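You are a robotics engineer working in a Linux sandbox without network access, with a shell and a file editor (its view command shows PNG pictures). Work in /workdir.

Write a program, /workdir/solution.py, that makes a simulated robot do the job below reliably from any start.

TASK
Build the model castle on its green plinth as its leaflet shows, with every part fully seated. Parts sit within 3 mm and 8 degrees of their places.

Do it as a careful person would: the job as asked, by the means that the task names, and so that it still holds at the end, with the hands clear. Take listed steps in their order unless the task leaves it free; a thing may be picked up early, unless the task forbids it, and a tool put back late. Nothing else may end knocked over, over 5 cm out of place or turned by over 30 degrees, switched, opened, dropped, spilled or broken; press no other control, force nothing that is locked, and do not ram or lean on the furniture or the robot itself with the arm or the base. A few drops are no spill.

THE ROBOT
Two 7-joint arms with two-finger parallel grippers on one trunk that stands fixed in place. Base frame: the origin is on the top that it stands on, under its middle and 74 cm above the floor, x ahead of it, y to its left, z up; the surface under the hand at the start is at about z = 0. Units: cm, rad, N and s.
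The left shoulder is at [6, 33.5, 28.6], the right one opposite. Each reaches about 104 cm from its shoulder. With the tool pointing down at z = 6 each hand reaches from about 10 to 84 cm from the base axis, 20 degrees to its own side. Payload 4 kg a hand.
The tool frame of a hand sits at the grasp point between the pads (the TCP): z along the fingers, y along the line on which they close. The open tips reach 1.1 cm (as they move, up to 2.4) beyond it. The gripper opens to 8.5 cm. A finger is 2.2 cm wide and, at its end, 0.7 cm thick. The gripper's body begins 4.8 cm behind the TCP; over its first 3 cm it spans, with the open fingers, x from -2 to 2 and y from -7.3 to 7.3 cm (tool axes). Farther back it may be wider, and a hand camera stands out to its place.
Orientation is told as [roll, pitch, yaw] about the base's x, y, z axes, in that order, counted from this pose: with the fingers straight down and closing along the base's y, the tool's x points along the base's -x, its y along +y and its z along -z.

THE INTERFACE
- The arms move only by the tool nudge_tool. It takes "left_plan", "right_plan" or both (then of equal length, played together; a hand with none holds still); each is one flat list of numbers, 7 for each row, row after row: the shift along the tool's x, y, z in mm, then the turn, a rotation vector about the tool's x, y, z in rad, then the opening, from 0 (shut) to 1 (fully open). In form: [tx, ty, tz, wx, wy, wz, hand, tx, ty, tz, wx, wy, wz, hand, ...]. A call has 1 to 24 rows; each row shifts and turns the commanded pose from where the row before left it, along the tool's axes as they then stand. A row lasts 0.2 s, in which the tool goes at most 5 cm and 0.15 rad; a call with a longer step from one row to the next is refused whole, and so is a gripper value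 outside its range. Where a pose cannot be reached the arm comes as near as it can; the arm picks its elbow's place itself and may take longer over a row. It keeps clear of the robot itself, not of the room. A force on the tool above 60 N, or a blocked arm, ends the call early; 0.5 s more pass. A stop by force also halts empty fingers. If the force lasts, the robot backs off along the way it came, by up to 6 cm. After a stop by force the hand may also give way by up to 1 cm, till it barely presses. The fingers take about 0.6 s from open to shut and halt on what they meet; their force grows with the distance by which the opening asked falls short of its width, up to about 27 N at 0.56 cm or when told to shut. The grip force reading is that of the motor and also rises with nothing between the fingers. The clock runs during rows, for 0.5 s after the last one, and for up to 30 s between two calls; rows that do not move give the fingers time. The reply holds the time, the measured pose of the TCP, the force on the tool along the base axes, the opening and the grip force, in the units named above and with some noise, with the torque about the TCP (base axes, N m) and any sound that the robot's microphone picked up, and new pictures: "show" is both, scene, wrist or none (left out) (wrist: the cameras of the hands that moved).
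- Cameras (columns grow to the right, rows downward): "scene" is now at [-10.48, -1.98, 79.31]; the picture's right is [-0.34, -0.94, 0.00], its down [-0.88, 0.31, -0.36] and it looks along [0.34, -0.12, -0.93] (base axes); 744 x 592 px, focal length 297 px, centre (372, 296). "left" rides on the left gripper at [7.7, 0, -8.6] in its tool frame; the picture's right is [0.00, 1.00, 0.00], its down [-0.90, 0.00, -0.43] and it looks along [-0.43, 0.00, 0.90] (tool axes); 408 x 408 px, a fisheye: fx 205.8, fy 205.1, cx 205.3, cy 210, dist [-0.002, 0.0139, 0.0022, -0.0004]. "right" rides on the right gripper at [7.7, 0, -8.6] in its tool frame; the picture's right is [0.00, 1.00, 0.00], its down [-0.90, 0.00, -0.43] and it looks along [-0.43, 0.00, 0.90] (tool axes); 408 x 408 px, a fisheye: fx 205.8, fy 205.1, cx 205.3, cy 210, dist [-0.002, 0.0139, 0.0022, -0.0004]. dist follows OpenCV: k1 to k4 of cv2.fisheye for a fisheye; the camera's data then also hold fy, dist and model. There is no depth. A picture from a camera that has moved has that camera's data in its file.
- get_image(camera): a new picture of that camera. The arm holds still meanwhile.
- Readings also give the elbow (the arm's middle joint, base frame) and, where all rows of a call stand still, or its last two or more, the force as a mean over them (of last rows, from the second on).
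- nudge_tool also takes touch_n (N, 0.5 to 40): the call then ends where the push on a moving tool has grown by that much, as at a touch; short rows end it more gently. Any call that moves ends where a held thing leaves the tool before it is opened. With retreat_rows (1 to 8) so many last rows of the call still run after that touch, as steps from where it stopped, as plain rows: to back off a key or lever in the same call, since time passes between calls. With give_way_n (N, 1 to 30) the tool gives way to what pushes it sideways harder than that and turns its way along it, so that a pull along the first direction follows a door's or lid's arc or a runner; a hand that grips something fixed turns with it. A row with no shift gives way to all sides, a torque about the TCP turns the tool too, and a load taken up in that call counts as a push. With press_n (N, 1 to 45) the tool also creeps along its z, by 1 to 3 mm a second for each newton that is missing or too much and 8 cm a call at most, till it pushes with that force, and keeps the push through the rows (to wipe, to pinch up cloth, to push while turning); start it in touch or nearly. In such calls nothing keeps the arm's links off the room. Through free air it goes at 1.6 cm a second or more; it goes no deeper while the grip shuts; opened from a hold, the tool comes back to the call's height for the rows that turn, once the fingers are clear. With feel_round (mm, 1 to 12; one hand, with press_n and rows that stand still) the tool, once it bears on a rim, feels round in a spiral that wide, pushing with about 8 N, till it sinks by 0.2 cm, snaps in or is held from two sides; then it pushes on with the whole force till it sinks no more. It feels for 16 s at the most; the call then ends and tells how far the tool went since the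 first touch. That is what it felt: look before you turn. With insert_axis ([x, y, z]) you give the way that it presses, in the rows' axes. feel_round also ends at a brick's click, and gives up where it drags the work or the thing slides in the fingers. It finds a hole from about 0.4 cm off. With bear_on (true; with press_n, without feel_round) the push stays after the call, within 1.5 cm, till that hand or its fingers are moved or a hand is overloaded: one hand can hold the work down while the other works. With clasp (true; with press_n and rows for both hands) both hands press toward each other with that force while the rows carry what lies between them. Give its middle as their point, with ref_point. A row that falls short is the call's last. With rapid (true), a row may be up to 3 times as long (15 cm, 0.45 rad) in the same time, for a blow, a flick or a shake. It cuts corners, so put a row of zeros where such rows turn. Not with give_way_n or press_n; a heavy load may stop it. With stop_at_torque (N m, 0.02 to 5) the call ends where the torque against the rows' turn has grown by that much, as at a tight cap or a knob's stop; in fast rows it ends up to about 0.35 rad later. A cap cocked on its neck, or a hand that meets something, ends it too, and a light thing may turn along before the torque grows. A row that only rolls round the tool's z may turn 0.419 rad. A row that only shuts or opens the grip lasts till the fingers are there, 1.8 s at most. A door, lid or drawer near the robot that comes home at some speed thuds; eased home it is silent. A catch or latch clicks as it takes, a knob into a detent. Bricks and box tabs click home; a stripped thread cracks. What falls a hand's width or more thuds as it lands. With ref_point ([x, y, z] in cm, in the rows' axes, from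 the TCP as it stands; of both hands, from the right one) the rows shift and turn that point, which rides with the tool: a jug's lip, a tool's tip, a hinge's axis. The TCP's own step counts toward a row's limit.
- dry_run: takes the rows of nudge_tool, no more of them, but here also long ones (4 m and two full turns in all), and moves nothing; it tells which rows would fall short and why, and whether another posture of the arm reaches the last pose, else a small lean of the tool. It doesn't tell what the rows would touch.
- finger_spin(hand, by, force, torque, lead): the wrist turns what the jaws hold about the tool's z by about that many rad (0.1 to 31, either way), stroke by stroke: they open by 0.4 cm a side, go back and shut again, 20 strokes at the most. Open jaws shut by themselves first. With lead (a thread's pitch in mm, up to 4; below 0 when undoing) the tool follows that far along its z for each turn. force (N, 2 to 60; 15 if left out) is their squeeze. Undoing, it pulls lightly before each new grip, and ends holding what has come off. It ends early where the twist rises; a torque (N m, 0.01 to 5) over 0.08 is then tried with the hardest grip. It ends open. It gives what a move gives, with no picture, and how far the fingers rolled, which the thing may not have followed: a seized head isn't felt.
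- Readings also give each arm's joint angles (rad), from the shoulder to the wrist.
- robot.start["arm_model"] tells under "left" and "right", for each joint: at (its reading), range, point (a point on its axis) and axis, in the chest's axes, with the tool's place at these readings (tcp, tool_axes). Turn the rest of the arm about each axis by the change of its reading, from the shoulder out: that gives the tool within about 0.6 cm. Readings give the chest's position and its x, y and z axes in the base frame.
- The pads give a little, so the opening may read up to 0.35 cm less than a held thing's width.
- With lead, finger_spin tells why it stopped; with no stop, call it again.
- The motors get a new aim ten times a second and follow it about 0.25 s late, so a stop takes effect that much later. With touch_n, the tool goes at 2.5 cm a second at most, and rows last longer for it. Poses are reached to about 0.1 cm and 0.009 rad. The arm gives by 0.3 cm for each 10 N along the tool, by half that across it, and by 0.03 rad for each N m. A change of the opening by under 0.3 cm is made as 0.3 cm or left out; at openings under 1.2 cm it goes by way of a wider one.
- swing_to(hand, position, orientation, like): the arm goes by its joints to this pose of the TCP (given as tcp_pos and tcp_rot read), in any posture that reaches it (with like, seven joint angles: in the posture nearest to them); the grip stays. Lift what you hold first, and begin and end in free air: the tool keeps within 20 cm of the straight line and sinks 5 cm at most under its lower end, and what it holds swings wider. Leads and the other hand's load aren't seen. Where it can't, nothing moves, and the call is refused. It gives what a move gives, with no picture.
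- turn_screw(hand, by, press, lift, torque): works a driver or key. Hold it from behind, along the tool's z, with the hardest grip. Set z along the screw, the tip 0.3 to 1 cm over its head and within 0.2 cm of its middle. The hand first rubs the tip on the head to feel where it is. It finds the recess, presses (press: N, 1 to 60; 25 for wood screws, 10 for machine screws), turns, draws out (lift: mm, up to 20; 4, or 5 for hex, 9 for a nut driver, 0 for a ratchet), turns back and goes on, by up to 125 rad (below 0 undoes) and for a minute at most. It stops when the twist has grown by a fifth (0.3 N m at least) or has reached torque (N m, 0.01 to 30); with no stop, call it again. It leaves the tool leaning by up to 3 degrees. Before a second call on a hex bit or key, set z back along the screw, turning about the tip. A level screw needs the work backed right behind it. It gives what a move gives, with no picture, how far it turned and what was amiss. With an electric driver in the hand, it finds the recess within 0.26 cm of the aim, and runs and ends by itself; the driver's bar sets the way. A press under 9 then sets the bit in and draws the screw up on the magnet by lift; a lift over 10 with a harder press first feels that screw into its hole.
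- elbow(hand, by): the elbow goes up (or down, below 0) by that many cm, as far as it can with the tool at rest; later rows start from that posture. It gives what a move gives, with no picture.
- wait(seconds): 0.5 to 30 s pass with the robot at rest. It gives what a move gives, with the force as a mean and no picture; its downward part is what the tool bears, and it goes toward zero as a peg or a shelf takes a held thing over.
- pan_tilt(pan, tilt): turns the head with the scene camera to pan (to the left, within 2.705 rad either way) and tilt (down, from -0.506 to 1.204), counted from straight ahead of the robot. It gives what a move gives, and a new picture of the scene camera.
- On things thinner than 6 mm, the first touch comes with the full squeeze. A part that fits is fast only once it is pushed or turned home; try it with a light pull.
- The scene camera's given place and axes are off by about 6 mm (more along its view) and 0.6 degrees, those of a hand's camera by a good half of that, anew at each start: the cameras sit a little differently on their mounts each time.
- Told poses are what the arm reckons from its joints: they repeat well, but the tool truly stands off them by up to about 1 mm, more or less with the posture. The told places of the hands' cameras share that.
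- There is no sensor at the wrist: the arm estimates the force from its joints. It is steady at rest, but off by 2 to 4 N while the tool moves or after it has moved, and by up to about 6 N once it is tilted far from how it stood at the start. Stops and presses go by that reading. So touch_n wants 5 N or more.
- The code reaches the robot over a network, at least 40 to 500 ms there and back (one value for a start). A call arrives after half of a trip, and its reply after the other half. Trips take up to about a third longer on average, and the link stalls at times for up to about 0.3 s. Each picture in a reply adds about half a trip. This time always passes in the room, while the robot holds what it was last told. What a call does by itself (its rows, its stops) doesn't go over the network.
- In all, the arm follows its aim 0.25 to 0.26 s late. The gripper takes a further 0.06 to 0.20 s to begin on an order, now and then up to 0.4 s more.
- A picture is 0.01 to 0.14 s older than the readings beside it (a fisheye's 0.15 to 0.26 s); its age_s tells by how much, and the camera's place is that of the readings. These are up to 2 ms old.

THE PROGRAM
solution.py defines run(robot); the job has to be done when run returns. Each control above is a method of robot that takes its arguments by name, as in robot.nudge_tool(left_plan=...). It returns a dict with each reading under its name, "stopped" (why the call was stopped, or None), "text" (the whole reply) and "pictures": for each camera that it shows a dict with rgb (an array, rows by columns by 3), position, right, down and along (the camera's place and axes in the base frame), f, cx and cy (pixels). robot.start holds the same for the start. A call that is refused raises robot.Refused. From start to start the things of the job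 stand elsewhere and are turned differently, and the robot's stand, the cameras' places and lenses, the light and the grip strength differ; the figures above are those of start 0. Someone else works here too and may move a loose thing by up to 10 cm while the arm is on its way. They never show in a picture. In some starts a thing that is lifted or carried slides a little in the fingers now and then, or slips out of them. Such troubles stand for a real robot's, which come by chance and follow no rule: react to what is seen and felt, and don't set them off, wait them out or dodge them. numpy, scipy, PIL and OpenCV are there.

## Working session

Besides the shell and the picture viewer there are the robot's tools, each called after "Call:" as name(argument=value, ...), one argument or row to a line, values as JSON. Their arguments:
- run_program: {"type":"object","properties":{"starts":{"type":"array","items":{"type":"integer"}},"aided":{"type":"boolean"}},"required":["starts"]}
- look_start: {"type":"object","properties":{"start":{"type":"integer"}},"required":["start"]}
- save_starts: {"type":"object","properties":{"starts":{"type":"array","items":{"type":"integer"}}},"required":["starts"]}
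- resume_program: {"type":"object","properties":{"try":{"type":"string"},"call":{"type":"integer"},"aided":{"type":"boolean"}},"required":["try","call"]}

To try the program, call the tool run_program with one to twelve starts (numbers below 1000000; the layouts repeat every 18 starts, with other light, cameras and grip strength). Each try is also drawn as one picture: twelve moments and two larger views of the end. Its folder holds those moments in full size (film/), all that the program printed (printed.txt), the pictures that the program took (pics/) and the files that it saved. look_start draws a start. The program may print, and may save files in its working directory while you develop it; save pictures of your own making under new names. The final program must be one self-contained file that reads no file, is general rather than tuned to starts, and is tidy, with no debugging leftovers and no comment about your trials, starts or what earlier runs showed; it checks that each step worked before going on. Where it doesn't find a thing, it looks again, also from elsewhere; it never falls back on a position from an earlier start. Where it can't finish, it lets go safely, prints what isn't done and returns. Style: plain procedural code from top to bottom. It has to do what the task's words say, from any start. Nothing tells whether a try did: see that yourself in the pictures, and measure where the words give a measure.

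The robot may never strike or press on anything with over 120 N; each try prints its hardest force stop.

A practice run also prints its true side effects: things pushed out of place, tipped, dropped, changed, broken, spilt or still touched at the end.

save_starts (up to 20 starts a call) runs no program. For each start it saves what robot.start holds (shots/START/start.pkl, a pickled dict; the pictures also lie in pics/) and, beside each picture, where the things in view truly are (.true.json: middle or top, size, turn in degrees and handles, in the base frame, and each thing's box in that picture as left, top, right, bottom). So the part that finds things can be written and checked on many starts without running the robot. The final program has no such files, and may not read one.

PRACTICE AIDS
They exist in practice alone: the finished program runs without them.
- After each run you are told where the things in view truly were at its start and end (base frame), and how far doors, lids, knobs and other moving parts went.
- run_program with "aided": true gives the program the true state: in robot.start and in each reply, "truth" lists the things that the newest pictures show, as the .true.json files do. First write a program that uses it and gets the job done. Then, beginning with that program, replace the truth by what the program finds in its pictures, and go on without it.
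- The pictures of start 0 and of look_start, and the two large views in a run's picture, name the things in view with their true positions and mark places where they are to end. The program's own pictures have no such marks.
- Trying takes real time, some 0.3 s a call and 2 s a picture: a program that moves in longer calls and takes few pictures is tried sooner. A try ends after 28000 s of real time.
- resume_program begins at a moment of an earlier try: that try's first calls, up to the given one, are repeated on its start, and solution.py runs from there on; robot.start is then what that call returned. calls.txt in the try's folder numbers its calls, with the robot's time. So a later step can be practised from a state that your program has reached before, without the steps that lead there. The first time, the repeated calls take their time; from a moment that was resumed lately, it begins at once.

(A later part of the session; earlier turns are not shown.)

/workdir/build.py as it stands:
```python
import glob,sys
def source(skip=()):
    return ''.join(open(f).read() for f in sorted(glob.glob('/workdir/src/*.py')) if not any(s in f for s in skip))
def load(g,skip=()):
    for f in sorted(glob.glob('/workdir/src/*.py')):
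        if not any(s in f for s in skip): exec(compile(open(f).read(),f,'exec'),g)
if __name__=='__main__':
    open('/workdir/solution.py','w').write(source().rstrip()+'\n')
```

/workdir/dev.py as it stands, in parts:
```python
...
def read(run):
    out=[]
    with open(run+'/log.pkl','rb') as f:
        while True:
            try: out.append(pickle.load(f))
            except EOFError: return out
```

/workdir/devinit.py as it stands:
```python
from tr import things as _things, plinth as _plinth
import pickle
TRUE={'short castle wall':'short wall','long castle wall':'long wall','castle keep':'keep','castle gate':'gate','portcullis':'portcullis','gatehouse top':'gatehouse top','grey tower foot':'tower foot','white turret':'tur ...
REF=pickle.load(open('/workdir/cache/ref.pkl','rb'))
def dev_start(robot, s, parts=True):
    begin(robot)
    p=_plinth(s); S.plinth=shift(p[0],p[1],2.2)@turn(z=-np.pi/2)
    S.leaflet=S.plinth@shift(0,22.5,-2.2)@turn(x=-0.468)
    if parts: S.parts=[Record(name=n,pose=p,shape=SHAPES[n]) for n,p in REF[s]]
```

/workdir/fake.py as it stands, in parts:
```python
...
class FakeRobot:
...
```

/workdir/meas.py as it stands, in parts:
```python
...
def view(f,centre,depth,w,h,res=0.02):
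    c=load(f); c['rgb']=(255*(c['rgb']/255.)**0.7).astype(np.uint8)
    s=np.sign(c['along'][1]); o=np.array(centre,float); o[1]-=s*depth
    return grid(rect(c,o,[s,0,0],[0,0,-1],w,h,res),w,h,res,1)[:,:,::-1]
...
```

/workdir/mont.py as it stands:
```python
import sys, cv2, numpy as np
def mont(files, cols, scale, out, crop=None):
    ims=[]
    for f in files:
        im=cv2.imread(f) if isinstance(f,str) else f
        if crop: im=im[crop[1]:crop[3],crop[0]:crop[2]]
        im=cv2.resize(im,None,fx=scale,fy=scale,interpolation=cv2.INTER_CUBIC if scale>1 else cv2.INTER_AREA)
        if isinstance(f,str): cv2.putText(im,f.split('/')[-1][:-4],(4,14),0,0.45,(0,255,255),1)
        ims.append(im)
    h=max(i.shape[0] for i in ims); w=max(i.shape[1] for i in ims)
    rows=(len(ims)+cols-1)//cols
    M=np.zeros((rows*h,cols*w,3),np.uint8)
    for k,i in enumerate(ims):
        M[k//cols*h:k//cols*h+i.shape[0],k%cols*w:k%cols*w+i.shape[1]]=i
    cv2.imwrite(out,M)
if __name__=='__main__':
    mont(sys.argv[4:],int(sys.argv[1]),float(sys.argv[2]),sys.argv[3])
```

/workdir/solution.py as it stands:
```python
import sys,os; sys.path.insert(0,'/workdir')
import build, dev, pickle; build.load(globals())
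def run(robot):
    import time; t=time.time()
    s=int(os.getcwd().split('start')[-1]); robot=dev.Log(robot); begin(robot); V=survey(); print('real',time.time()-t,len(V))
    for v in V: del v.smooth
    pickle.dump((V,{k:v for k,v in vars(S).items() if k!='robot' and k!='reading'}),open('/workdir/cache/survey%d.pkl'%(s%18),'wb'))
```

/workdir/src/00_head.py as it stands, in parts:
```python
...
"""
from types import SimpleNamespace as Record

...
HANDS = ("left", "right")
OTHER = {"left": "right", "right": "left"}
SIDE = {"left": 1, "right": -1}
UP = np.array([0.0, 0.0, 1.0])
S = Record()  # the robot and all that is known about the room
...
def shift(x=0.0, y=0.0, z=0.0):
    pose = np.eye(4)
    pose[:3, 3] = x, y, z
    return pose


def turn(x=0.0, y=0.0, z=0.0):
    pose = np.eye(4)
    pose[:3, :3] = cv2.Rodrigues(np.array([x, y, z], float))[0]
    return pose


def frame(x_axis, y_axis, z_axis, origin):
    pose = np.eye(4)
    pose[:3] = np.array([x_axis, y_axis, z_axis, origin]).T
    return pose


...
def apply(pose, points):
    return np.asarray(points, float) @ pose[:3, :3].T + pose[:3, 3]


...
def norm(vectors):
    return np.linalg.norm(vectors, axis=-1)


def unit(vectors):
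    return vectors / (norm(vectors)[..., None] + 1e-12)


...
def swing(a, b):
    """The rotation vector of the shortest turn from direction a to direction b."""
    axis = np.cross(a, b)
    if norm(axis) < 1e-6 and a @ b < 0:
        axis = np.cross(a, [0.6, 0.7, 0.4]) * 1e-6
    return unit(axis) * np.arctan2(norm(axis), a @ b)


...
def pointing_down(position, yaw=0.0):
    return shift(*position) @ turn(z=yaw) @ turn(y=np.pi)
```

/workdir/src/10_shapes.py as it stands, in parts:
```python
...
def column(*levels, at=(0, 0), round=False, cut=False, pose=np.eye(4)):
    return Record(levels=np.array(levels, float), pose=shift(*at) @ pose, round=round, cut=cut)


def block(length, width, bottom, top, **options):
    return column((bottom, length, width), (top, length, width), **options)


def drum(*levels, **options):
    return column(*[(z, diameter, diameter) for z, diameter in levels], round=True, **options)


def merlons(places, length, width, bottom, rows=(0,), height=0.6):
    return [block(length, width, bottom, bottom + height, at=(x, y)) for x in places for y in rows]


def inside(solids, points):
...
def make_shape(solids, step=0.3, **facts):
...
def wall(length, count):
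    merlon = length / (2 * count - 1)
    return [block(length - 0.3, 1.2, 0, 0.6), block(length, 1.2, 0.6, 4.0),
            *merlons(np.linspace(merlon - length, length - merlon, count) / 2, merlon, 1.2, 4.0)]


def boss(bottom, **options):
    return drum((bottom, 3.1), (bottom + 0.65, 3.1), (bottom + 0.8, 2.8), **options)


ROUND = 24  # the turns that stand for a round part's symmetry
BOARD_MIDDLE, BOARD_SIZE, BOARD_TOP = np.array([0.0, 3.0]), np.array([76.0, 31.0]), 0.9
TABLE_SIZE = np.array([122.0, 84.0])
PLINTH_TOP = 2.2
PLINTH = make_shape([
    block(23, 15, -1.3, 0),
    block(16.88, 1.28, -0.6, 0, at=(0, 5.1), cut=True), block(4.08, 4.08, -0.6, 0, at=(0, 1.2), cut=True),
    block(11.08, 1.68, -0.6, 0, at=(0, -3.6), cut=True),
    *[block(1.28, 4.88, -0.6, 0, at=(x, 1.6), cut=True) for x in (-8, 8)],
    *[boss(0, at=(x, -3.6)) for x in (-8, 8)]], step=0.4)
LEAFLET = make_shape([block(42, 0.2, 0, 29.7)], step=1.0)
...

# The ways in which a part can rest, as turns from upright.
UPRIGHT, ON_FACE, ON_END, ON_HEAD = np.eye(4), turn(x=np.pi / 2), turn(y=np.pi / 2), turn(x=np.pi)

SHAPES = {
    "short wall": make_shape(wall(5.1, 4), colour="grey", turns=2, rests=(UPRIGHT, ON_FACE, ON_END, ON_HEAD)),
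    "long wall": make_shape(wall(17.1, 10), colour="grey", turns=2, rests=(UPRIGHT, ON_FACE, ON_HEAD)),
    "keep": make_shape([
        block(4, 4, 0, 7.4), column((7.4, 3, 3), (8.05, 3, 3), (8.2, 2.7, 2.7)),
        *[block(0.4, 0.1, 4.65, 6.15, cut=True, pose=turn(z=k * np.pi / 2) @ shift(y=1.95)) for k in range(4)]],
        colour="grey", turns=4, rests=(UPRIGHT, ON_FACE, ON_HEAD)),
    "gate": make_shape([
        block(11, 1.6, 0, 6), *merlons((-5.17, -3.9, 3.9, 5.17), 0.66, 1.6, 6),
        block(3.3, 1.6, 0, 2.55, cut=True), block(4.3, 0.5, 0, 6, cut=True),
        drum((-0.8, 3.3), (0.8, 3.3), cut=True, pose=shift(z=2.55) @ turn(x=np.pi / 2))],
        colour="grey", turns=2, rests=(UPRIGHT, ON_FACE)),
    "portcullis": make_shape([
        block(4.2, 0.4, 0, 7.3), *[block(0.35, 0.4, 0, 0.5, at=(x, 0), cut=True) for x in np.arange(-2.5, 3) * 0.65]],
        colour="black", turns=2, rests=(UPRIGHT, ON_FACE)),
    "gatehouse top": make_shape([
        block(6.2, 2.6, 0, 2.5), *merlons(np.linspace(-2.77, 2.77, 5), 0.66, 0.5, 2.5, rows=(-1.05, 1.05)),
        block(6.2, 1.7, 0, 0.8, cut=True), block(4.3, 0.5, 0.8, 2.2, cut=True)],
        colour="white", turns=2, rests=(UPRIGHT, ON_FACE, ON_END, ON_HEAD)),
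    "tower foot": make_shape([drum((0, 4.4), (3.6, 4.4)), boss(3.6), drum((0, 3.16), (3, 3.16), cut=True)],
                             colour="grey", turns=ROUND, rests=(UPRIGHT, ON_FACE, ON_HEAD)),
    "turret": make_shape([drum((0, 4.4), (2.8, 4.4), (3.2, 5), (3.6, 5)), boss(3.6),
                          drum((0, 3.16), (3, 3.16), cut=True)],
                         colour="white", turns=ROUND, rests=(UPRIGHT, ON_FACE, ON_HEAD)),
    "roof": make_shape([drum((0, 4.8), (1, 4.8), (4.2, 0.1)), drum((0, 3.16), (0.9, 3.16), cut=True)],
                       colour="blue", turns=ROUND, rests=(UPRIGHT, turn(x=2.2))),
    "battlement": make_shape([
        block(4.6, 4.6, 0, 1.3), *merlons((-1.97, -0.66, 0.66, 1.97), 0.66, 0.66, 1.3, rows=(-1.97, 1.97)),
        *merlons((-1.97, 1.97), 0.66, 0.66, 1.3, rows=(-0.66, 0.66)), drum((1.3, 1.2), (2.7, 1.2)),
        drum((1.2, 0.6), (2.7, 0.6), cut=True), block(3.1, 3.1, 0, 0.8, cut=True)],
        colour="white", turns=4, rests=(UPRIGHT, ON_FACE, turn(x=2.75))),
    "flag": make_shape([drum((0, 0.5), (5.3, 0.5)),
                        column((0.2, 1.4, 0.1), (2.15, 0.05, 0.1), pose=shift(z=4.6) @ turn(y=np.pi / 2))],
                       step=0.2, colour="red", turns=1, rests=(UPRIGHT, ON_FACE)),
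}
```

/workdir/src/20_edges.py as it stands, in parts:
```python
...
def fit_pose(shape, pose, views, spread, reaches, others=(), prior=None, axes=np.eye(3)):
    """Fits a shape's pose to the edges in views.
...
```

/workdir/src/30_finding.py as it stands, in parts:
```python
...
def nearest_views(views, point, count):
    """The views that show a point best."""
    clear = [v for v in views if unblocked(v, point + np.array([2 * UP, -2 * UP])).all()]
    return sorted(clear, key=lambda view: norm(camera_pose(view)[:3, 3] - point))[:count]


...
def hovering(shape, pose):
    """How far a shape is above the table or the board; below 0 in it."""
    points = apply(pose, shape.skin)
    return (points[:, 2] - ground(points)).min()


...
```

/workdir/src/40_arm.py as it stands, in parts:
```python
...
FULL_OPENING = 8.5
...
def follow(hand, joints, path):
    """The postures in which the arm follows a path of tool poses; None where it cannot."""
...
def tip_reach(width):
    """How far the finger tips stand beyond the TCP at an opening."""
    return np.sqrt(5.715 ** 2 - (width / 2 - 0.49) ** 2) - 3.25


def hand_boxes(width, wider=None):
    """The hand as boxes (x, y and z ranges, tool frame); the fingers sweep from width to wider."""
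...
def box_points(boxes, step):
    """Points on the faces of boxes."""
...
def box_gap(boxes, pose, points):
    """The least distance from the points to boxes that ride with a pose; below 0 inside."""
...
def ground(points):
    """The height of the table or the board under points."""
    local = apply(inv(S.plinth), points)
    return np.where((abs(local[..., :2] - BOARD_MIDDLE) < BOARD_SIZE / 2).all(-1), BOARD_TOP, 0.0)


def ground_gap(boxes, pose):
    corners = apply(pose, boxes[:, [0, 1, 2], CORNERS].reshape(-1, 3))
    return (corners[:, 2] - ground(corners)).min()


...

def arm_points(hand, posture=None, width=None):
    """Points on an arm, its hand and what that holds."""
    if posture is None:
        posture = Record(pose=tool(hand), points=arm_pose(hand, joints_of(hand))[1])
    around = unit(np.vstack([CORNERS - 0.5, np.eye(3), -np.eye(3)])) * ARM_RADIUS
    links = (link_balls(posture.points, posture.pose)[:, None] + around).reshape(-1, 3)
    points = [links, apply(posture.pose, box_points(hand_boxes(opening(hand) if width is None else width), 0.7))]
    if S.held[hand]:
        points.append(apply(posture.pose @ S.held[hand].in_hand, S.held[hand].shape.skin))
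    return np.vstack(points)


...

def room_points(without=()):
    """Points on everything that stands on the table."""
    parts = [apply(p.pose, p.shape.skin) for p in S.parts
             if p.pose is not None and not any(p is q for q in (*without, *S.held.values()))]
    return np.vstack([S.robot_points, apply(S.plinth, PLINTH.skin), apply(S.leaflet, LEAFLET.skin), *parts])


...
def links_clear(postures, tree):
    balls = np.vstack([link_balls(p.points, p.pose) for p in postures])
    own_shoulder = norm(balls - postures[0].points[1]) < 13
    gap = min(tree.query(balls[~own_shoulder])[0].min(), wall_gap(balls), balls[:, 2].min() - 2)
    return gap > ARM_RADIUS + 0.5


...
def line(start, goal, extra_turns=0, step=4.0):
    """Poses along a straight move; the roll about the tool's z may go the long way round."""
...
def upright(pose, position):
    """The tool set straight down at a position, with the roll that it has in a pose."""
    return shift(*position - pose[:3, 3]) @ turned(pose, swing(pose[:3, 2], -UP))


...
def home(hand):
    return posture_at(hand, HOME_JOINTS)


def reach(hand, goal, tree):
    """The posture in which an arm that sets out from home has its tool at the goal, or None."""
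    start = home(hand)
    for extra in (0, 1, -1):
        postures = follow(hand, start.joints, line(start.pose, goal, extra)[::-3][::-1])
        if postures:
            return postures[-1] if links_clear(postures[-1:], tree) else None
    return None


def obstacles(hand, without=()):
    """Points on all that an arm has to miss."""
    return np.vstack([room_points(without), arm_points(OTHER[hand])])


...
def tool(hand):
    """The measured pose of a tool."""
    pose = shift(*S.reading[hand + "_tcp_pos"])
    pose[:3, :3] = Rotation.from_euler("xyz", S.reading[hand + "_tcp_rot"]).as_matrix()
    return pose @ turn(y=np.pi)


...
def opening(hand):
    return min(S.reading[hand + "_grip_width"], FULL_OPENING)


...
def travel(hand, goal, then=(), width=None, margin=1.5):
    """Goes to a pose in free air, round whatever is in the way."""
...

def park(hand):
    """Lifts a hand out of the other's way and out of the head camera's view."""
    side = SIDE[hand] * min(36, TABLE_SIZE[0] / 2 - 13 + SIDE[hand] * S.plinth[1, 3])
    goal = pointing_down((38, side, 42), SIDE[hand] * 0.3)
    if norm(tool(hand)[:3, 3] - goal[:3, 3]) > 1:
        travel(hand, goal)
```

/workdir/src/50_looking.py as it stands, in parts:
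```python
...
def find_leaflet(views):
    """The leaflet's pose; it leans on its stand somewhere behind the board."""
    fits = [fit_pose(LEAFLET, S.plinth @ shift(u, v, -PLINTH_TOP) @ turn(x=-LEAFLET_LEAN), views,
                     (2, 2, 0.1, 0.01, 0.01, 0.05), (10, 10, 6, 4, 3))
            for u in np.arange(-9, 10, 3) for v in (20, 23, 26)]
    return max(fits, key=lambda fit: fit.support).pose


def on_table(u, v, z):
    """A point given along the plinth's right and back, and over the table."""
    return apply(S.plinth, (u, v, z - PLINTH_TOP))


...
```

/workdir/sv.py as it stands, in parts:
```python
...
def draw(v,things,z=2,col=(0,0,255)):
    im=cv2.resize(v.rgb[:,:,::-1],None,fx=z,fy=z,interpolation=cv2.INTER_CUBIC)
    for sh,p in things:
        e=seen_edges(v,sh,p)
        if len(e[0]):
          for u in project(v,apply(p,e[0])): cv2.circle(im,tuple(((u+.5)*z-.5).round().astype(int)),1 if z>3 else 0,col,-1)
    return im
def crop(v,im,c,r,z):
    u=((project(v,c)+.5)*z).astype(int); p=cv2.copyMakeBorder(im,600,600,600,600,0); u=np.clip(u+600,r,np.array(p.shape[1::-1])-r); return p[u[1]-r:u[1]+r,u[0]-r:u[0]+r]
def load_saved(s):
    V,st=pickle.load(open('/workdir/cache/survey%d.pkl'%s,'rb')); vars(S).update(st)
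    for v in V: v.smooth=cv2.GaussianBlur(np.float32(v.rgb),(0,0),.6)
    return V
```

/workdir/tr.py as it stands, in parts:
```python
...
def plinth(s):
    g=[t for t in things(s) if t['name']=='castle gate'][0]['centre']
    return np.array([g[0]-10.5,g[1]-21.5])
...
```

```bash
cd /workdir && python3 - <<'E'
s=open('src/10_shapes.py').read()
a=s.index('# The ways in which a part')
s=s[:a]+'''# The ways in which a part can rest, as turns from upright.
UPRIGHT, ON_FACE, ON_END, ON_HEAD = np.eye(4), turn(x=np.pi / 2), turn(y=np.pi / 2), turn(x=np.pi)
X, Y, Z = range(3)

# turns: how many times a part looks the same in a full turn; pinches: axes and widths to hold it by.
SHAPES = {
    "short wall": make_shape(
        wall(5.1, 4), colour="grey", turns=2,
        rests=(UPRIGHT, ON_FACE, ON_END, ON_HEAD), pinches=((Y, 1.2), (X, 5.1), (Z, 4.6))),
    "long wall": make_shape(
        wall(17.1, 10), colour="grey", turns=2, rests=(UPRIGHT, ON_FACE, ON_HEAD), pinches=((Y, 1.2), (Z, 4.6))),
    "keep": make_shape(
        [block(4, 4, 0, 7.4), column((7.4, 3, 3), (8.05, 3, 3), (8.2, 2.7, 2.7)),
         *[block(0.4, 0.1, 4.65, 6.15, cut=True, pose=turn(z=k * np.pi / 2) @ shift(y=1.95)) for k in range(4)]],
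        colour="grey", turns=4, rests=(UPRIGHT, ON_FACE, ON_HEAD), pinches=((Y, 4.0),)),
    "gate": make_shape(
        [block(11, 1.6, 0, 6), *merlons((-5.17, -3.9, 3.9, 5.17), 0.66, 1.6, 6),
         block(3.3, 1.6, 0, 2.55, cut=True), block(4.3, 0.5, 0, 6, cut=True),
         drum((-0.8, 3.3), (0.8, 3.3), cut=True, pose=shift(z=2.55) @ turn(x=np.pi / 2))],
        colour="grey", turns=2, rests=(UPRIGHT, ON_FACE), pinches=((Y, 1.6), (Z, 6.6))),
    "portcullis": make_shape(
        [block(4.2, 0.4, 0, 7.3), *[block(0.35, 0.4, 0, 0.5, at=(x, 0), cut=True) for x in np.arange(-2.5, 3) * 0.65]],
        colour="black", turns=2, rests=(UPRIGHT, ON_FACE), pinches=((Y, 0.4), (X, 4.2))),
    "gatehouse top": make_shape(
        [block(6.2, 2.6, 0, 2.5), *merlons(np.linspace(-2.77, 2.77, 5), 0.66, 0.5, 2.5, rows=(-1.05, 1.05)),
         block(6.2, 1.7, 0, 0.8, cut=True), block(4.3, 0.5, 0.8, 2.2, cut=True)],
        colour="white", turns=2, rests=(UPRIGHT, ON_FACE, ON_END, ON_HEAD), pinches=((X, 6.2), (Y, 2.6), (Z, 3.1))),
    "tower foot": make_shape(
        [drum((0, 4.4), (3.6, 4.4)), boss(3.6), drum((0, 3.16), (3, 3.16), cut=True)],
        colour="grey", turns=ROUND, rests=(UPRIGHT, ON_FACE, ON_HEAD), pinches=((Y, 4.4),)),
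    "turret": make_shape(
        [drum((0, 4.4), (2.8, 4.4), (3.2, 5), (3.6, 5)), boss(3.6), drum((0, 3.16), (3, 3.16), cut=True)],
        colour="white", turns=ROUND, rests=(UPRIGHT, ON_FACE, ON_HEAD), pinches=((Y, 5.0), (Y, 4.4))),
    "roof": make_shape(
        [drum((0, 4.8), (1, 4.8), (4.2, 0.1)), drum((0, 3.16), (0.9, 3.16), cut=True)],
        colour="blue", turns=ROUND, rests=(UPRIGHT, turn(x=2.2)), pinches=((Y, 4.8),)),
    "battlement": make_shape(
        [block(4.6, 4.6, 0, 1.3), *merlons((-1.97, -0.66, 0.66, 1.97), 0.66, 0.66, 1.3, rows=(-1.97, 1.97)),
         *merlons((-1.97, 1.97), 0.66, 0.66, 1.3, rows=(-0.66, 0.66)), drum((1.3, 1.2), (2.7, 1.2)),
         drum((1.2, 0.6), (2.7, 0.6), cut=True), block(3.1, 3.1, 0, 0.8, cut=True)],
        colour="white", turns=4, rests=(UPRIGHT, ON_FACE, turn(x=2.75)), pinches=((Y, 4.6),)),
    "flag": make_shape(
        [drum((0, 0.5), (5.3, 0.5)),
         column((0.2, 1.4, 0.1), (2.15, 0.05, 0.1), pose=shift(z=4.6) @ turn(y=np.pi / 2))],
        step=0.2, colour="red", turns=1, rests=(UPRIGHT, ON_FACE), pinches=((Y, 0.5), (X, 0.5))),
}

# The leaflet's steps in their order: the part, the earlier step that it goes on (None for the plinth),
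# where its underside sits on that, and how far it slides into or over it.
STEPS = [
    ("short wall", None, shift(-8, 1.6, -0.6) @ turn(z=np.pi / 2), 0.6),
    ("short wall", None, shift(8, 1.6, -0.6) @ turn(z=np.pi / 2), 0.6),
    ("long wall", None, shift(0, 5.1, -0.6), 0.6),
    ("keep", None, shift(0, 1.2, -0.6), 0.6),
    ("gate", None, shift(0, -3.6, -0.6), 0.6),
    ("portcullis", 4, shift(), 6.0),
    ("gatehouse top", 4, shift(z=5.2), 2.1),
    ("tower foot", None, shift(-8, -3.6, 0), 0.8),
    ("tower foot", None, shift(8, -3.6, 0), 0.8),
    ("turret", 7, shift(z=3.6), 0.8),
    ("turret", 8, shift(z=3.6), 0.8),
    ("roof", 9, shift(z=3.6), 0.8),
    ("roof", 10, shift(z=3.6), 0.8),
    ("battlement", 3, shift(z=7.4), 0.8),
    ("flag", 13, shift(z=1.2), 1.5),
]
'''
open('src/10_shapes.py','w').write(s)
s=open('src/40_arm.py').read()
a=s.index('def reach(hand'); b=s.index('def obstacles')
s=s[:a]+'''def reach(hand, goal, tree=None, then=()):
    """The posture in which an arm that sets out from home has its tool at the goal and can go on, or None."""
    start = home(hand)
    for extra in (0, 1, -1):
        way = line(start.pose, goal, extra)[::-3][::-1]
        postures = follow(hand, start.joints, [*way, *then])
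        if postures:
            return postures[len(way) - 1] if tree is None or links_clear(postures[len(way) - 1:], tree) else None
    return None


'''+s[b:]
a=s.index('def park(hand')
s=s[:a]+'''def parking_pose(hand):
    """Where a hand is out of the other's way and out of the head camera's view."""
    side = SIDE[hand] * min(36, TABLE_SIZE[0] / 2 - 13 + SIDE[hand] * S.plinth[1, 3])
    return pointing_down((38, side, 42), SIDE[hand] * 0.3)


def park(hand):
    if norm(tool(hand)[:3, 3] - parking_pose(hand)[:3, 3]) > 2:
        travel(hand, parking_pose(hand))
'''
s=s.replace('''    return np.vstack([S.robot_points, apply(S.plinth, PLINTH.skin), apply(S.leaflet, LEAFLET.skin), *parts])''',
'''    return np.vstack([S.robot_points, apply(S.plinth, BOARD_POINTS), apply(S.leaflet, LEAFLET.skin), *parts])''')
s=s.replace('''def room_points(''','''def board_points():
    """Points on the plinth, on the clamps round it and on the board's rim, in the plinth's frame."""
    board = np.c_[BOARD_MIDDLE - BOARD_SIZE / 2, BOARD_MIDDLE + BOARD_SIZE / 2]
    points = box_points(np.array([[*board, (-PLINTH_TOP, BOARD_TOP - PLINTH_TOP - 0.2)]]), 0.5)
    rim = points[(abs(points[:, :2] - BOARD_MIDDLE) > BOARD_SIZE / 2 - 0.01).any(1)]
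    clamps = box_points(np.array([[(-12.4, 12.4), (-8.4, 8.4), (-0.7, -0.6)]]), 0.6)
    return np.vstack([PLINTH.skin[PLINTH.skin[:, 2] > -0.7], clamps[(abs(clamps[:, :2]) > (11.5, 7.5)).any(1)], rim])


BOARD_POINTS = board_points()


def room_points(''')
open('src/40_arm.py','w').write(s)
E
cat > src/60_planning.py <<'E'


# ---------------------------------------------------------------- choosing grips

STAND_OFF = 5.0  # how far back along its fingers a hand waits before and after a grip
PLAY = 1.6  # how much wider than a part the fingers open to take it
LET_GO = 0.7  # and to leave it


def grips(shape):
    """Ways to hold a shape, the firm ones first: the tool's pose in the shape's frame and the width."""
    found = []
    for rank, (axis, width) in enumerate(shape.pinches):
        closing = np.eye(3)[axis]
        a, b = np.delete(np.eye(3), axis, 0)
        middle = np.array([0, 0, width / 2 if axis == Z else shape.middle[2]])
        steps = np.arange(-90, 91)[:, None] * 0.1
        face = (middle + (steps * a)[:, None] + steps * b).reshape(-1, 3)
        face = face[np.logical_and(*[inside(shape.solids, face + closing * s * (width / 2 - 0.01)) for s in (1, -1)])]
        boxes = hand_boxes(width + 0.2)
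        for angle in np.arange(24 // (shape.turns if axis == Z else 1)) * np.pi / 12:
            for y in (closing, -closing)[:2 if axis == Z or shape.turns == 1 else 1]:
                z = np.cos(angle) * a + np.sin(angle) * b
                x = np.cross(y, z)
                across, along = (face - face.mean(0)) @ x, (face - face.mean(0)) @ z
                for side, depth in product((0, 0.7, -0.7, 1.5, -1.5, 4, -4), (0.55, 0.8, 1.1, 1.6, 2.3, 3.2)):
                    under = abs(across - side) < 1.1
                    tip = along[under].min(initial=99) + depth
                    pressed = under & (along < tip)
                    if ((abs(across - side) < 0.85) & (along < tip - 0.25)).sum() < 8:
                        continue
                    pose = frame(x, y, z, face.mean(0) + side * x + (tip - tip_reach(width)) * z)
                    lever, spot = np.sqrt(face[pressed].var(0).sum()), face[pressed].mean(0)
                    cost = (0.1 * rank + 0.1 / lever + 0.15 / depth + 0.04 * norm(spot - middle)
                            + 0.2 * abs(across[pressed].mean() - side))
                    if box_gap(boxes, pose, shape.skin) > 0.05:
                        found.append(Record(pose=pose, width=width, cost=cost))
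    return sorted(found, key=lambda grip: grip.cost)


def symmetries(shape):
    return [turn(z=2 * np.pi * k / shape.turns) for k in range(shape.turns)]


def slant(pose):
    """How far a tool's fingers are from pointing straight down."""
    return np.arccos(np.clip(-pose[2, 2], -1, 1))


def access(hand, part):
    """A test of whether a hand can come to a pose, open or shut there and leave, with the other one parked."""
    other = OTHER[hand]
    points = np.vstack([room_points([part]), arm_points(other, reach(other, parking_pose(other)), bare=True)])
    tree, known = cKDTree(points), {}

    def works(pose, width, wider, margin):
        boxes = hand_boxes(width, wider)
        back, lifted = pose @ shift(z=-STAND_OFF), shift(z=STAND_OFF) @ pose
        key = tuple(np.round(pose[:3] / (0.05, 0.05, 0.05, 4)).ravel())
        if key not in known:
            known[key] = Record(near=points[tree.query_ball_point(apply(pose, (0, 0, -10)), 20)], reached=None)
        if known[key].reached is False or ground_gap(boxes, pose) < min(margin, 0.2):
            return False
        if any(box_gap(boxes, p, known[key].near) < margin for p in (pose, pose @ shift(z=-2), back, lifted)):
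            return False
        if known[key].reached is None:
            known[key].reached = bool(reach(hand, back, tree, (pose, lifted)))
        return known[key].reached

    return works


def seat_of(step):
    """Where the part of a step belongs."""
    _, base, place, _ = STEPS[step]
    return (S.plinth if base is None else S.built[base].pose) @ place


def placing(works, part, step, grip, steepest):
    """The turn in which a part in this grip can be lowered into its seat, or None."""
    if slant(grip.pose) > steepest:
        return None
    for margin in (0.8, 0.2):
        for spin in symmetries(part.shape):
            if works(seat_of(step) @ spin @ grip.pose, grip.width, grip.width + LET_GO, margin):
                return spin
    return None


def free_spots(part):
    """Poses in which a part could stand upright on level ground with room all round, the best first."""
    radius = norm(part.shape.skin[:, :2]).max()
    spots = np.array([on_table(u, v, 0) for u in np.arange(-44, 45, 2) for v in np.arange(-16, 21, 2)])
    rim = np.array([(x, y, 0) for x in (-1, 1) for y in (-1, 1)]) * (radius + 1)
    points = room_points([part])
    room = cKDTree(points[(points[:, 2] > BOARD_TOP) & (points[:, 2] < 20), :2]).query(spots[:, :2])[0] - radius
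    shoulders = np.min([norm(spots - (6, SIDE[hand] * 33, 0)) for hand in HANDS], 0)
    level = np.ptp(ground(spots[:, None] + rim), axis=1) == 0
    cost = 0.05 * norm(spots - S.plinth[:3, 3]) - np.minimum(room, 7) - 0.4 * np.minimum(shoulders, 27)
    chosen = []
    for k in np.argsort(cost):
        if level[k] and room[k] > 1.5 and all(norm(spots[k] - spot) > 7 for spot in chosen):
            chosen.append(spots[k])
    return [shift(*spot + UP * ground(spot)) @ turn(z=k * np.pi / 4) for spot in chosen[:6] for k in range(8)]


def setting_down(works, spots, grip):
    """One of the poses in which a part in this grip can be stood on the table, or None."""
    if slant(grip.pose) < 1.15:
        for pose in spots:
            if works(pose @ grip.pose, grip.width, grip.width + PLAY, 0.8):
                return pose
    return None


def hands_apart(giving, taking):
    """Whether two hands can hold a part in these grips at once, the second coming and the first leaving."""
    if giving.pose[:3, 2] @ taking.pose[:3, 2] > 0.3:
        return False
    points = apply(giving.pose, box_points(hand_boxes(giving.width, giving.width + LET_GO), 0.6))
    boxes = hand_boxes(taking.width, taking.width + PLAY)
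    leaving, coming = -giving.pose[:3, 2], taking.pose[:3, 2]
    return all(box_gap(boxes, taking.pose, points + way * far) > 0.4
               for way, far in ((coming, 0), (coming, 1.5), (coming, 3), (leaving, 1.5), (leaving, 3)))


def meeting(part, holds):
    """A pose in free air at which both hands can hold a part, each with its tool as holds tells; or None."""
    points = room_points([part])
    tree = cKDTree(points)
    square = turn(*swing(unit(holds["right"][:3, 2] - holds["left"][:3, 2]), np.eye(3)[1]))
    beside = S.plinth[1, 3] - np.copysign(17, S.plinth[1, 3])
    for spot, yaw in product([(32, beside, 22), (32, 0, 30)], (0, 0.4, -0.4)):
        poses = [shift(*spot) @ turn(z=yaw) @ turn(y=k * np.pi / 6) @ square @ shift(*-part.shape.middle) for k in range(12)]
        for pose in sorted(poses, key=lambda pose: sum(slant(pose @ hold) - (pose @ hold)[2, 0] / 3 for hold in holds.values())):
            arms = {}
            for hand, hold in holds.items():
                if slant(pose @ hold) < 1.8 and box_gap(hand_boxes(FULL_OPENING), pose @ hold, points) > 2.5:
                    arms[hand] = reach(hand, pose @ hold, tree, [pose @ hold @ shift(z=-STAND_OFF)])
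            if len(arms) == 2 and all(arms.values()):
                return pose
    return None


def handing_over(hand, part, giving, receiving):
    """The other hand's grip and the pose at which it can take over a part in this grip, or None."""
    tries = 0
    for grip in receiving:
        for spin in symmetries(part.shape)[::max(part.shape.turns // 8, 1)]:
            taking = Record(pose=spin @ grip.pose, width=grip.width)
            if tries < 3 and hands_apart(giving, taking):
                tries += 1
                pose = meeting(part, {hand: giving.pose, OTHER[hand]: taking.pose})
                if pose is not None:
                    return taking, pose
    return None


def ways_on(part, step):
    """What can be done with a part once it is held, from the best to the last resort.

    Each way is an action and a test that gives, for a hand and a grip, what the action needs, or None.
    """
    works, spots = {hand: access(hand, part) for hand in HANDS}, free_spots(part)
    stands = part.name not in HOLDERS

    def place(steepest):
        return lambda hand, grip: placing(works[hand], part, step, grip, steepest)

    def set_down(hand, grip):
        return setting_down(works[hand], spots, grip) if stands else None

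    @cache
    def receiving(hand, straight):
        good = (g for g in part.shape.grips if (slant(g.pose) < 0.1) == straight and slant(g.pose) < 1.1
                and (place(0.6)(hand, g) is not None or set_down(hand, g) is not None))
        return list(islice(good, 6 if straight else 40))

    def hand_over(straight):
        return lambda hand, grip: handing_over(hand, part, grip, receiving(OTHER[hand], straight))

    return works, [("place", place(0.3)), ("set down", set_down), ("place", place(0.9)),
                   ("hand over", hand_over(True)), ("hand over", hand_over(False))]


def plan_pick(part, step, at_hand=None):
    """The hand and the grip to take a part with, so that it can be brought on to its seat."""
    works, ways = ways_on(part, step)
    picks = []
    for hand, grip, spin in product(HANDS, part.shape.grips, symmetries(part.shape)):
        pose = part.pose @ spin @ grip.pose
        if slant(pose) < 1.15:
            far = norm(pose[:2, 3] - (6, SIDE[hand] * 33))
            cost = grip.cost + 0.3 * slant(pose) + 0.6 * slant(grip.pose) + 0.003 * abs(far - 40) - 0.15 * (hand == at_hand)
            picks.append(Record(hand=hand, grip=grip, spin=spin, pose=pose, cost=cost))
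    picks.sort(key=lambda pick: pick.cost)
    for action, test in ways:
        dead_ends = set()
        for play, margin in ((PLAY, 0.6), (PLAY * 0.6, 0.25)):
            for pick in picks:
                key, width = (pick.hand, id(pick.grip)), pick.grip.width
                if key in dead_ends or action != "hand over" and slant(pick.grip.pose) > 1.15:
                    continue
                if works[pick.hand](pick.pose, width, min(width + play, FULL_OPENING), margin):
                    if test(pick.hand, pick.grip) is not None:
                        return Record(hand=pick.hand, pose=pick.spin @ pick.grip.pose, width=width, play=play,
                                      action=action, cost=pick.cost)
                    dead_ends.add(key)
    return None
E
python3 - <<'E'
s=open('/workdir/src/00_head.py').read()
s=s.replace("from types import","from functools import cache\nfrom itertools import islice, product\nfrom types import")
open('/workdir/src/00_head.py','w').write(s)
s=open('/workdir/src/40_arm.py').read()
s=s.replace("def arm_points(hand, posture=None, width=None):","def arm_points(hand, posture=None, bare=False):").replace("hand_boxes(opening(hand) if width is None else width), 0.7))]\n    if S.held[hand]:","hand_boxes(opening(hand)), 0.7))]\n    if S.held[hand] and not bare:")
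open('/workdir/src/40_arm.py','w').write(s)
s=open('/workdir/src/10_shapes.py').read()
s=s.replace("# The leaflet's steps in","# Parts that can't stand alone begin in holders.\nHOLDERS = {\"portcullis\": make_shape([block(3.2, 1.6, 0, 1.3)]), \"flag\": make_shape([block(2.2, 2.2, 0, 1.5)])}\n\n# The leaflet's steps in")
open('/workdir/src/10_shapes.py','w').write(s)
E
cat > t1.py <<'E'
import build,time,sys; t=time.time(); build.load(globals()); exec(open('sv.py').read()); exec(open('fake.py').read())
for n,sh in SHAPES.items(): sh.grips=grips(sh)
print(round(time.time()-t),[len(sh.grips) for sh in SHAPES.values()])
for s in map(int,sys.argv[1:]):
    R=FakeRobot(s); dev_start(R,s); S.built={}; out=[]
    if s==3:
        k=[p for p in S.parts if p.name=='keep'][0]; k.pose=k.pose@shift(z=7.4)@turn(x=np.pi)
    for p in S.parts: p.pose=shift(z=-hovering(p.shape,p.pose))@p.pose
    for step,(name,*_) in enumerate(STEPS):
        part=[p for p in S.parts if p.name==name and not any(p is q for q in S.built.values())][0]; t=time.time()
        P=plan_pick(part,step); t=time.time()-t
        if P is None: out.append('%s NONE %.0fs'%(name,t))
        elif P.action!='place' or t>4 or slant(P.pose)>.1 or s==4: out.append('%s %s %s w%.1f sl%.1f/%.1f z%.1f %.0fs'%(name,P.hand[0],P.action,P.width,slant(part.pose@P.pose),slant(P.pose),apply(P.pose,(0,0,tip_reach(P.width)))[2],t))
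        part.pose=seat_of(step); S.built[step]=part
    print(s,'; '.join(out),flush=True)
E
export OMP_NUM_THREADS=1 OPENBLAS_NUM_THREADS=1; timeout 550 python3 t1.py 4 0 1 2 3 > o1 2>&1 & timeout 550 python3 t1.py 5 6 7 8 > o2 2>&1; wait; cat o1 o2 | cut -c1-800
```

```text
14 [1953, 1494, 838, 1232, 1486, 1944, 592, 622, 424, 648, 1500]
4 short wall r place w1.2 sl0.2/0.0 z1.3 0s; short wall r place w1.2 sl0.0/0.0 z1.3 0s; long wall r place w1.2 sl0.0/0.0 z1.3 0s; keep l place w4.0 sl0.0/0.0 z4.1 0s; gate l place w1.6 sl0.0/0.0 z3.3 0s; portcullis r place w0.4 sl0.0/0.0 z6.5 1s; gatehouse top l place w6.2 sl0.0/0.0 z1.9 0s; tower foot r place w4.4 sl0.0/0.0 z0.3 2s; tower foot l place w4.4 sl0.0/0.0 z0.3 2s; turret r place w5.0 sl0.0/0.0 z1.2 1s; turret l place w5.0 sl0.0/0.0 z1.2 1s; roof l place w4.8 sl0.2/0.3 z0.5 2s; roof l place w4.8 sl0.0/0.0 z0.2 0s; battlement r place w4.6 sl0.0/0.0 z0.2 0s; flag r place w0.5 sl0.0/0.0 z2.0 0s
0 gatehouse top l set down w6.2 sl1.0/0.5 z1.2 0s; tower foot r place w4.4 sl0.0/0.3 z1.0 3s
1 turret l hand over w4.4 sl1.0/2.1 z1.9 2s; roof l place w4.8 sl0.2/0.3 z0.5 1s
2 short wall l set down w1.2 sl0.3/0.5 z1.9 4s; keep l set down w4.0 sl0.5/1.0 z3.5 1s; tower foot l place w4.4 sl0.3/0.0 z1.2 4s; roof r place w4.8 sl0.2/0.3 z0.5 2s
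3 short wall r hand over w5.1 sl0.2/1.3 z1.8 1s; long wall NONE 0s; keep l set down w4.0 sl1.0/0.5 z4.8 1s; gatehouse top l hand over w6.2 sl0.2/1.3 z1.6 1s; turret r place w5.0 sl0.1/0.3 z0.4 1s; roof r place w4.8 sl0.3/0.3 z0.5 2s; roof l place w4.8 sl0.2/0.3 z0.5 2s
13 [1953, 1494, 838, 1232, 1486, 1944, 592, 622, 424, 648, 1500]
5 short wall r set down w5.1 sl0.5/0.5 z4.0 5s; roof r place w4.8 sl0.2/0.3 z0.5 1s
6 short wall r hand over w4.6 sl0.4/1.6 z2.3 2s; short wall r set down w5.1 sl0.5/0.5 z1.5 4s; gatehouse top l set down w6.2 sl1.0/0.5 z1.2 0s; tower foot r place w4.4 sl0.3/0.3 z1.0 9s; turret r hand over w4.4 sl1.1/2.1 z1.9 2s
7 short wall l hand over w5.1 sl0.0/1.6 z2.6 1s; keep r hand over w4.0 sl0.2/1.3 z4.1 1s; gatehouse top l place w6.2 sl0.4/0.3 z2.1 1s; turret r hand over w4.4 sl0.8/2.4 z1.8 3s; roof l place w4.8 sl0.2/0.3 z0.5 3s
8 turret l place w5.0 sl0.2/0.3 z1.3 2s; turret r hand over w4.4 sl1.1/2.1 z1.9 2s; roof l place w4.8 sl0.3/0.3 z0.7 3s
```

```bash
cd /workdir && cat > t2.py <<'E'
import build,time,sys; build.load(globals()); exec(open('sv.py').read())
from mont import mont
ims=[]
for s,n in ((3,'long wall'),(3,'flag'),(3,'portcullis')):
    V=load_saved(s); F=[p for m,p in pickle.load(open('cache/found%d.pkl'%s,'rb')) if m==n][0]; sh=SHAPES[n]; c=apply(F,sh.middle); print(F[:3].round(2).tolist())
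    for v in nearest_views(V,c,5): ims.append(crop(v,draw(v,[(sh,F)]+([(HOLDERS[n],F)] if n in HOLDERS else []),4),c-UP*(2 if n in HOLDERS else 0),160,4))
print(S.leaflet[:3,3], find_leaflet(V)[:3,3])
mont(ims,5,1,'v/a.png')
E
python3 t2.py
```

```text
[[0.0, 0.01, 1.0, 49.03], [1.0, -0.0, -0.0, -15.08], [0.0, 1.0, -0.01, 0.66]]
[[0.01, 1.0, 0.03, 41.38], [-1.0, 0.01, -0.05, -32.33], [-0.05, -0.03, 1.0, 0.66]]
[[0.02, -1.0, 0.0, 32.46], [1.0, 0.02, 0.01, -18.39], [-0.01, 0.0, 1.0, 0.85]]
[54.93  0.99  0.41] [53.77  1.01  0.39]
```

View /workdir/v/a.png

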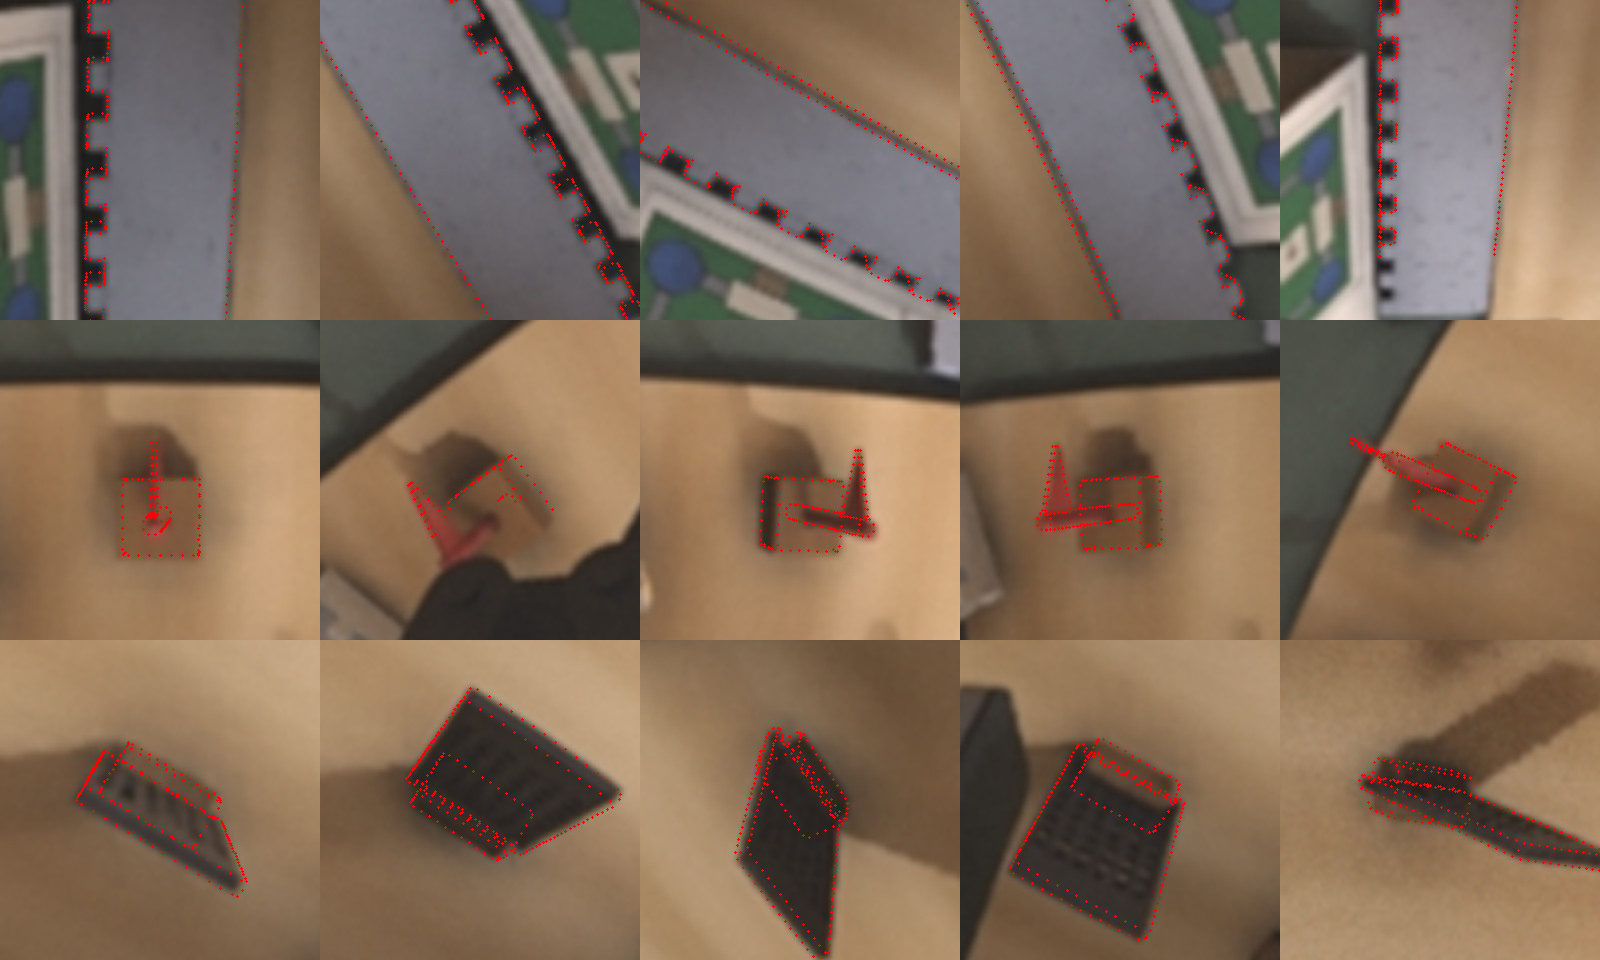

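```bash
cd /workdir && cat > t2.py <<'E'
import build,time,sys; build.load(globals()); exec(open('sv.py').read())
from mont import mont
ims=[]
for s in (3,6):
    V=load_saved(s); L=fit_pose(LEAFLET,S.leaflet,V,(2,2,.1,.02,.01,.05),(8,8,5,3,2)); print(L.support,L.pose[:3,3],S.leaflet[:3,3])
    for c in (apply(L.pose,(21,0,0)),apply(L.pose,(-21,0,0))):
        for v in nearest_views(V,c,2): ims.append(crop(v,draw(v,[(LEAFLET,L.pose)],4),c,160,4))
    ims.append(crop(V[-1],draw(V[-1],[(LEAFLET,L.pose)],4),apply(L.pose,(21,0,29)),160,4))
mont(ims,5,1,'v/a.png')
E
python3 t2.py
```

```text
0.37223546496377863 [54.55  1.06  0.75] [54.93  0.99  0.41]
0.3494974693364624 [47.17  5.86  0.88] [47.67  5.67  0.44]
```

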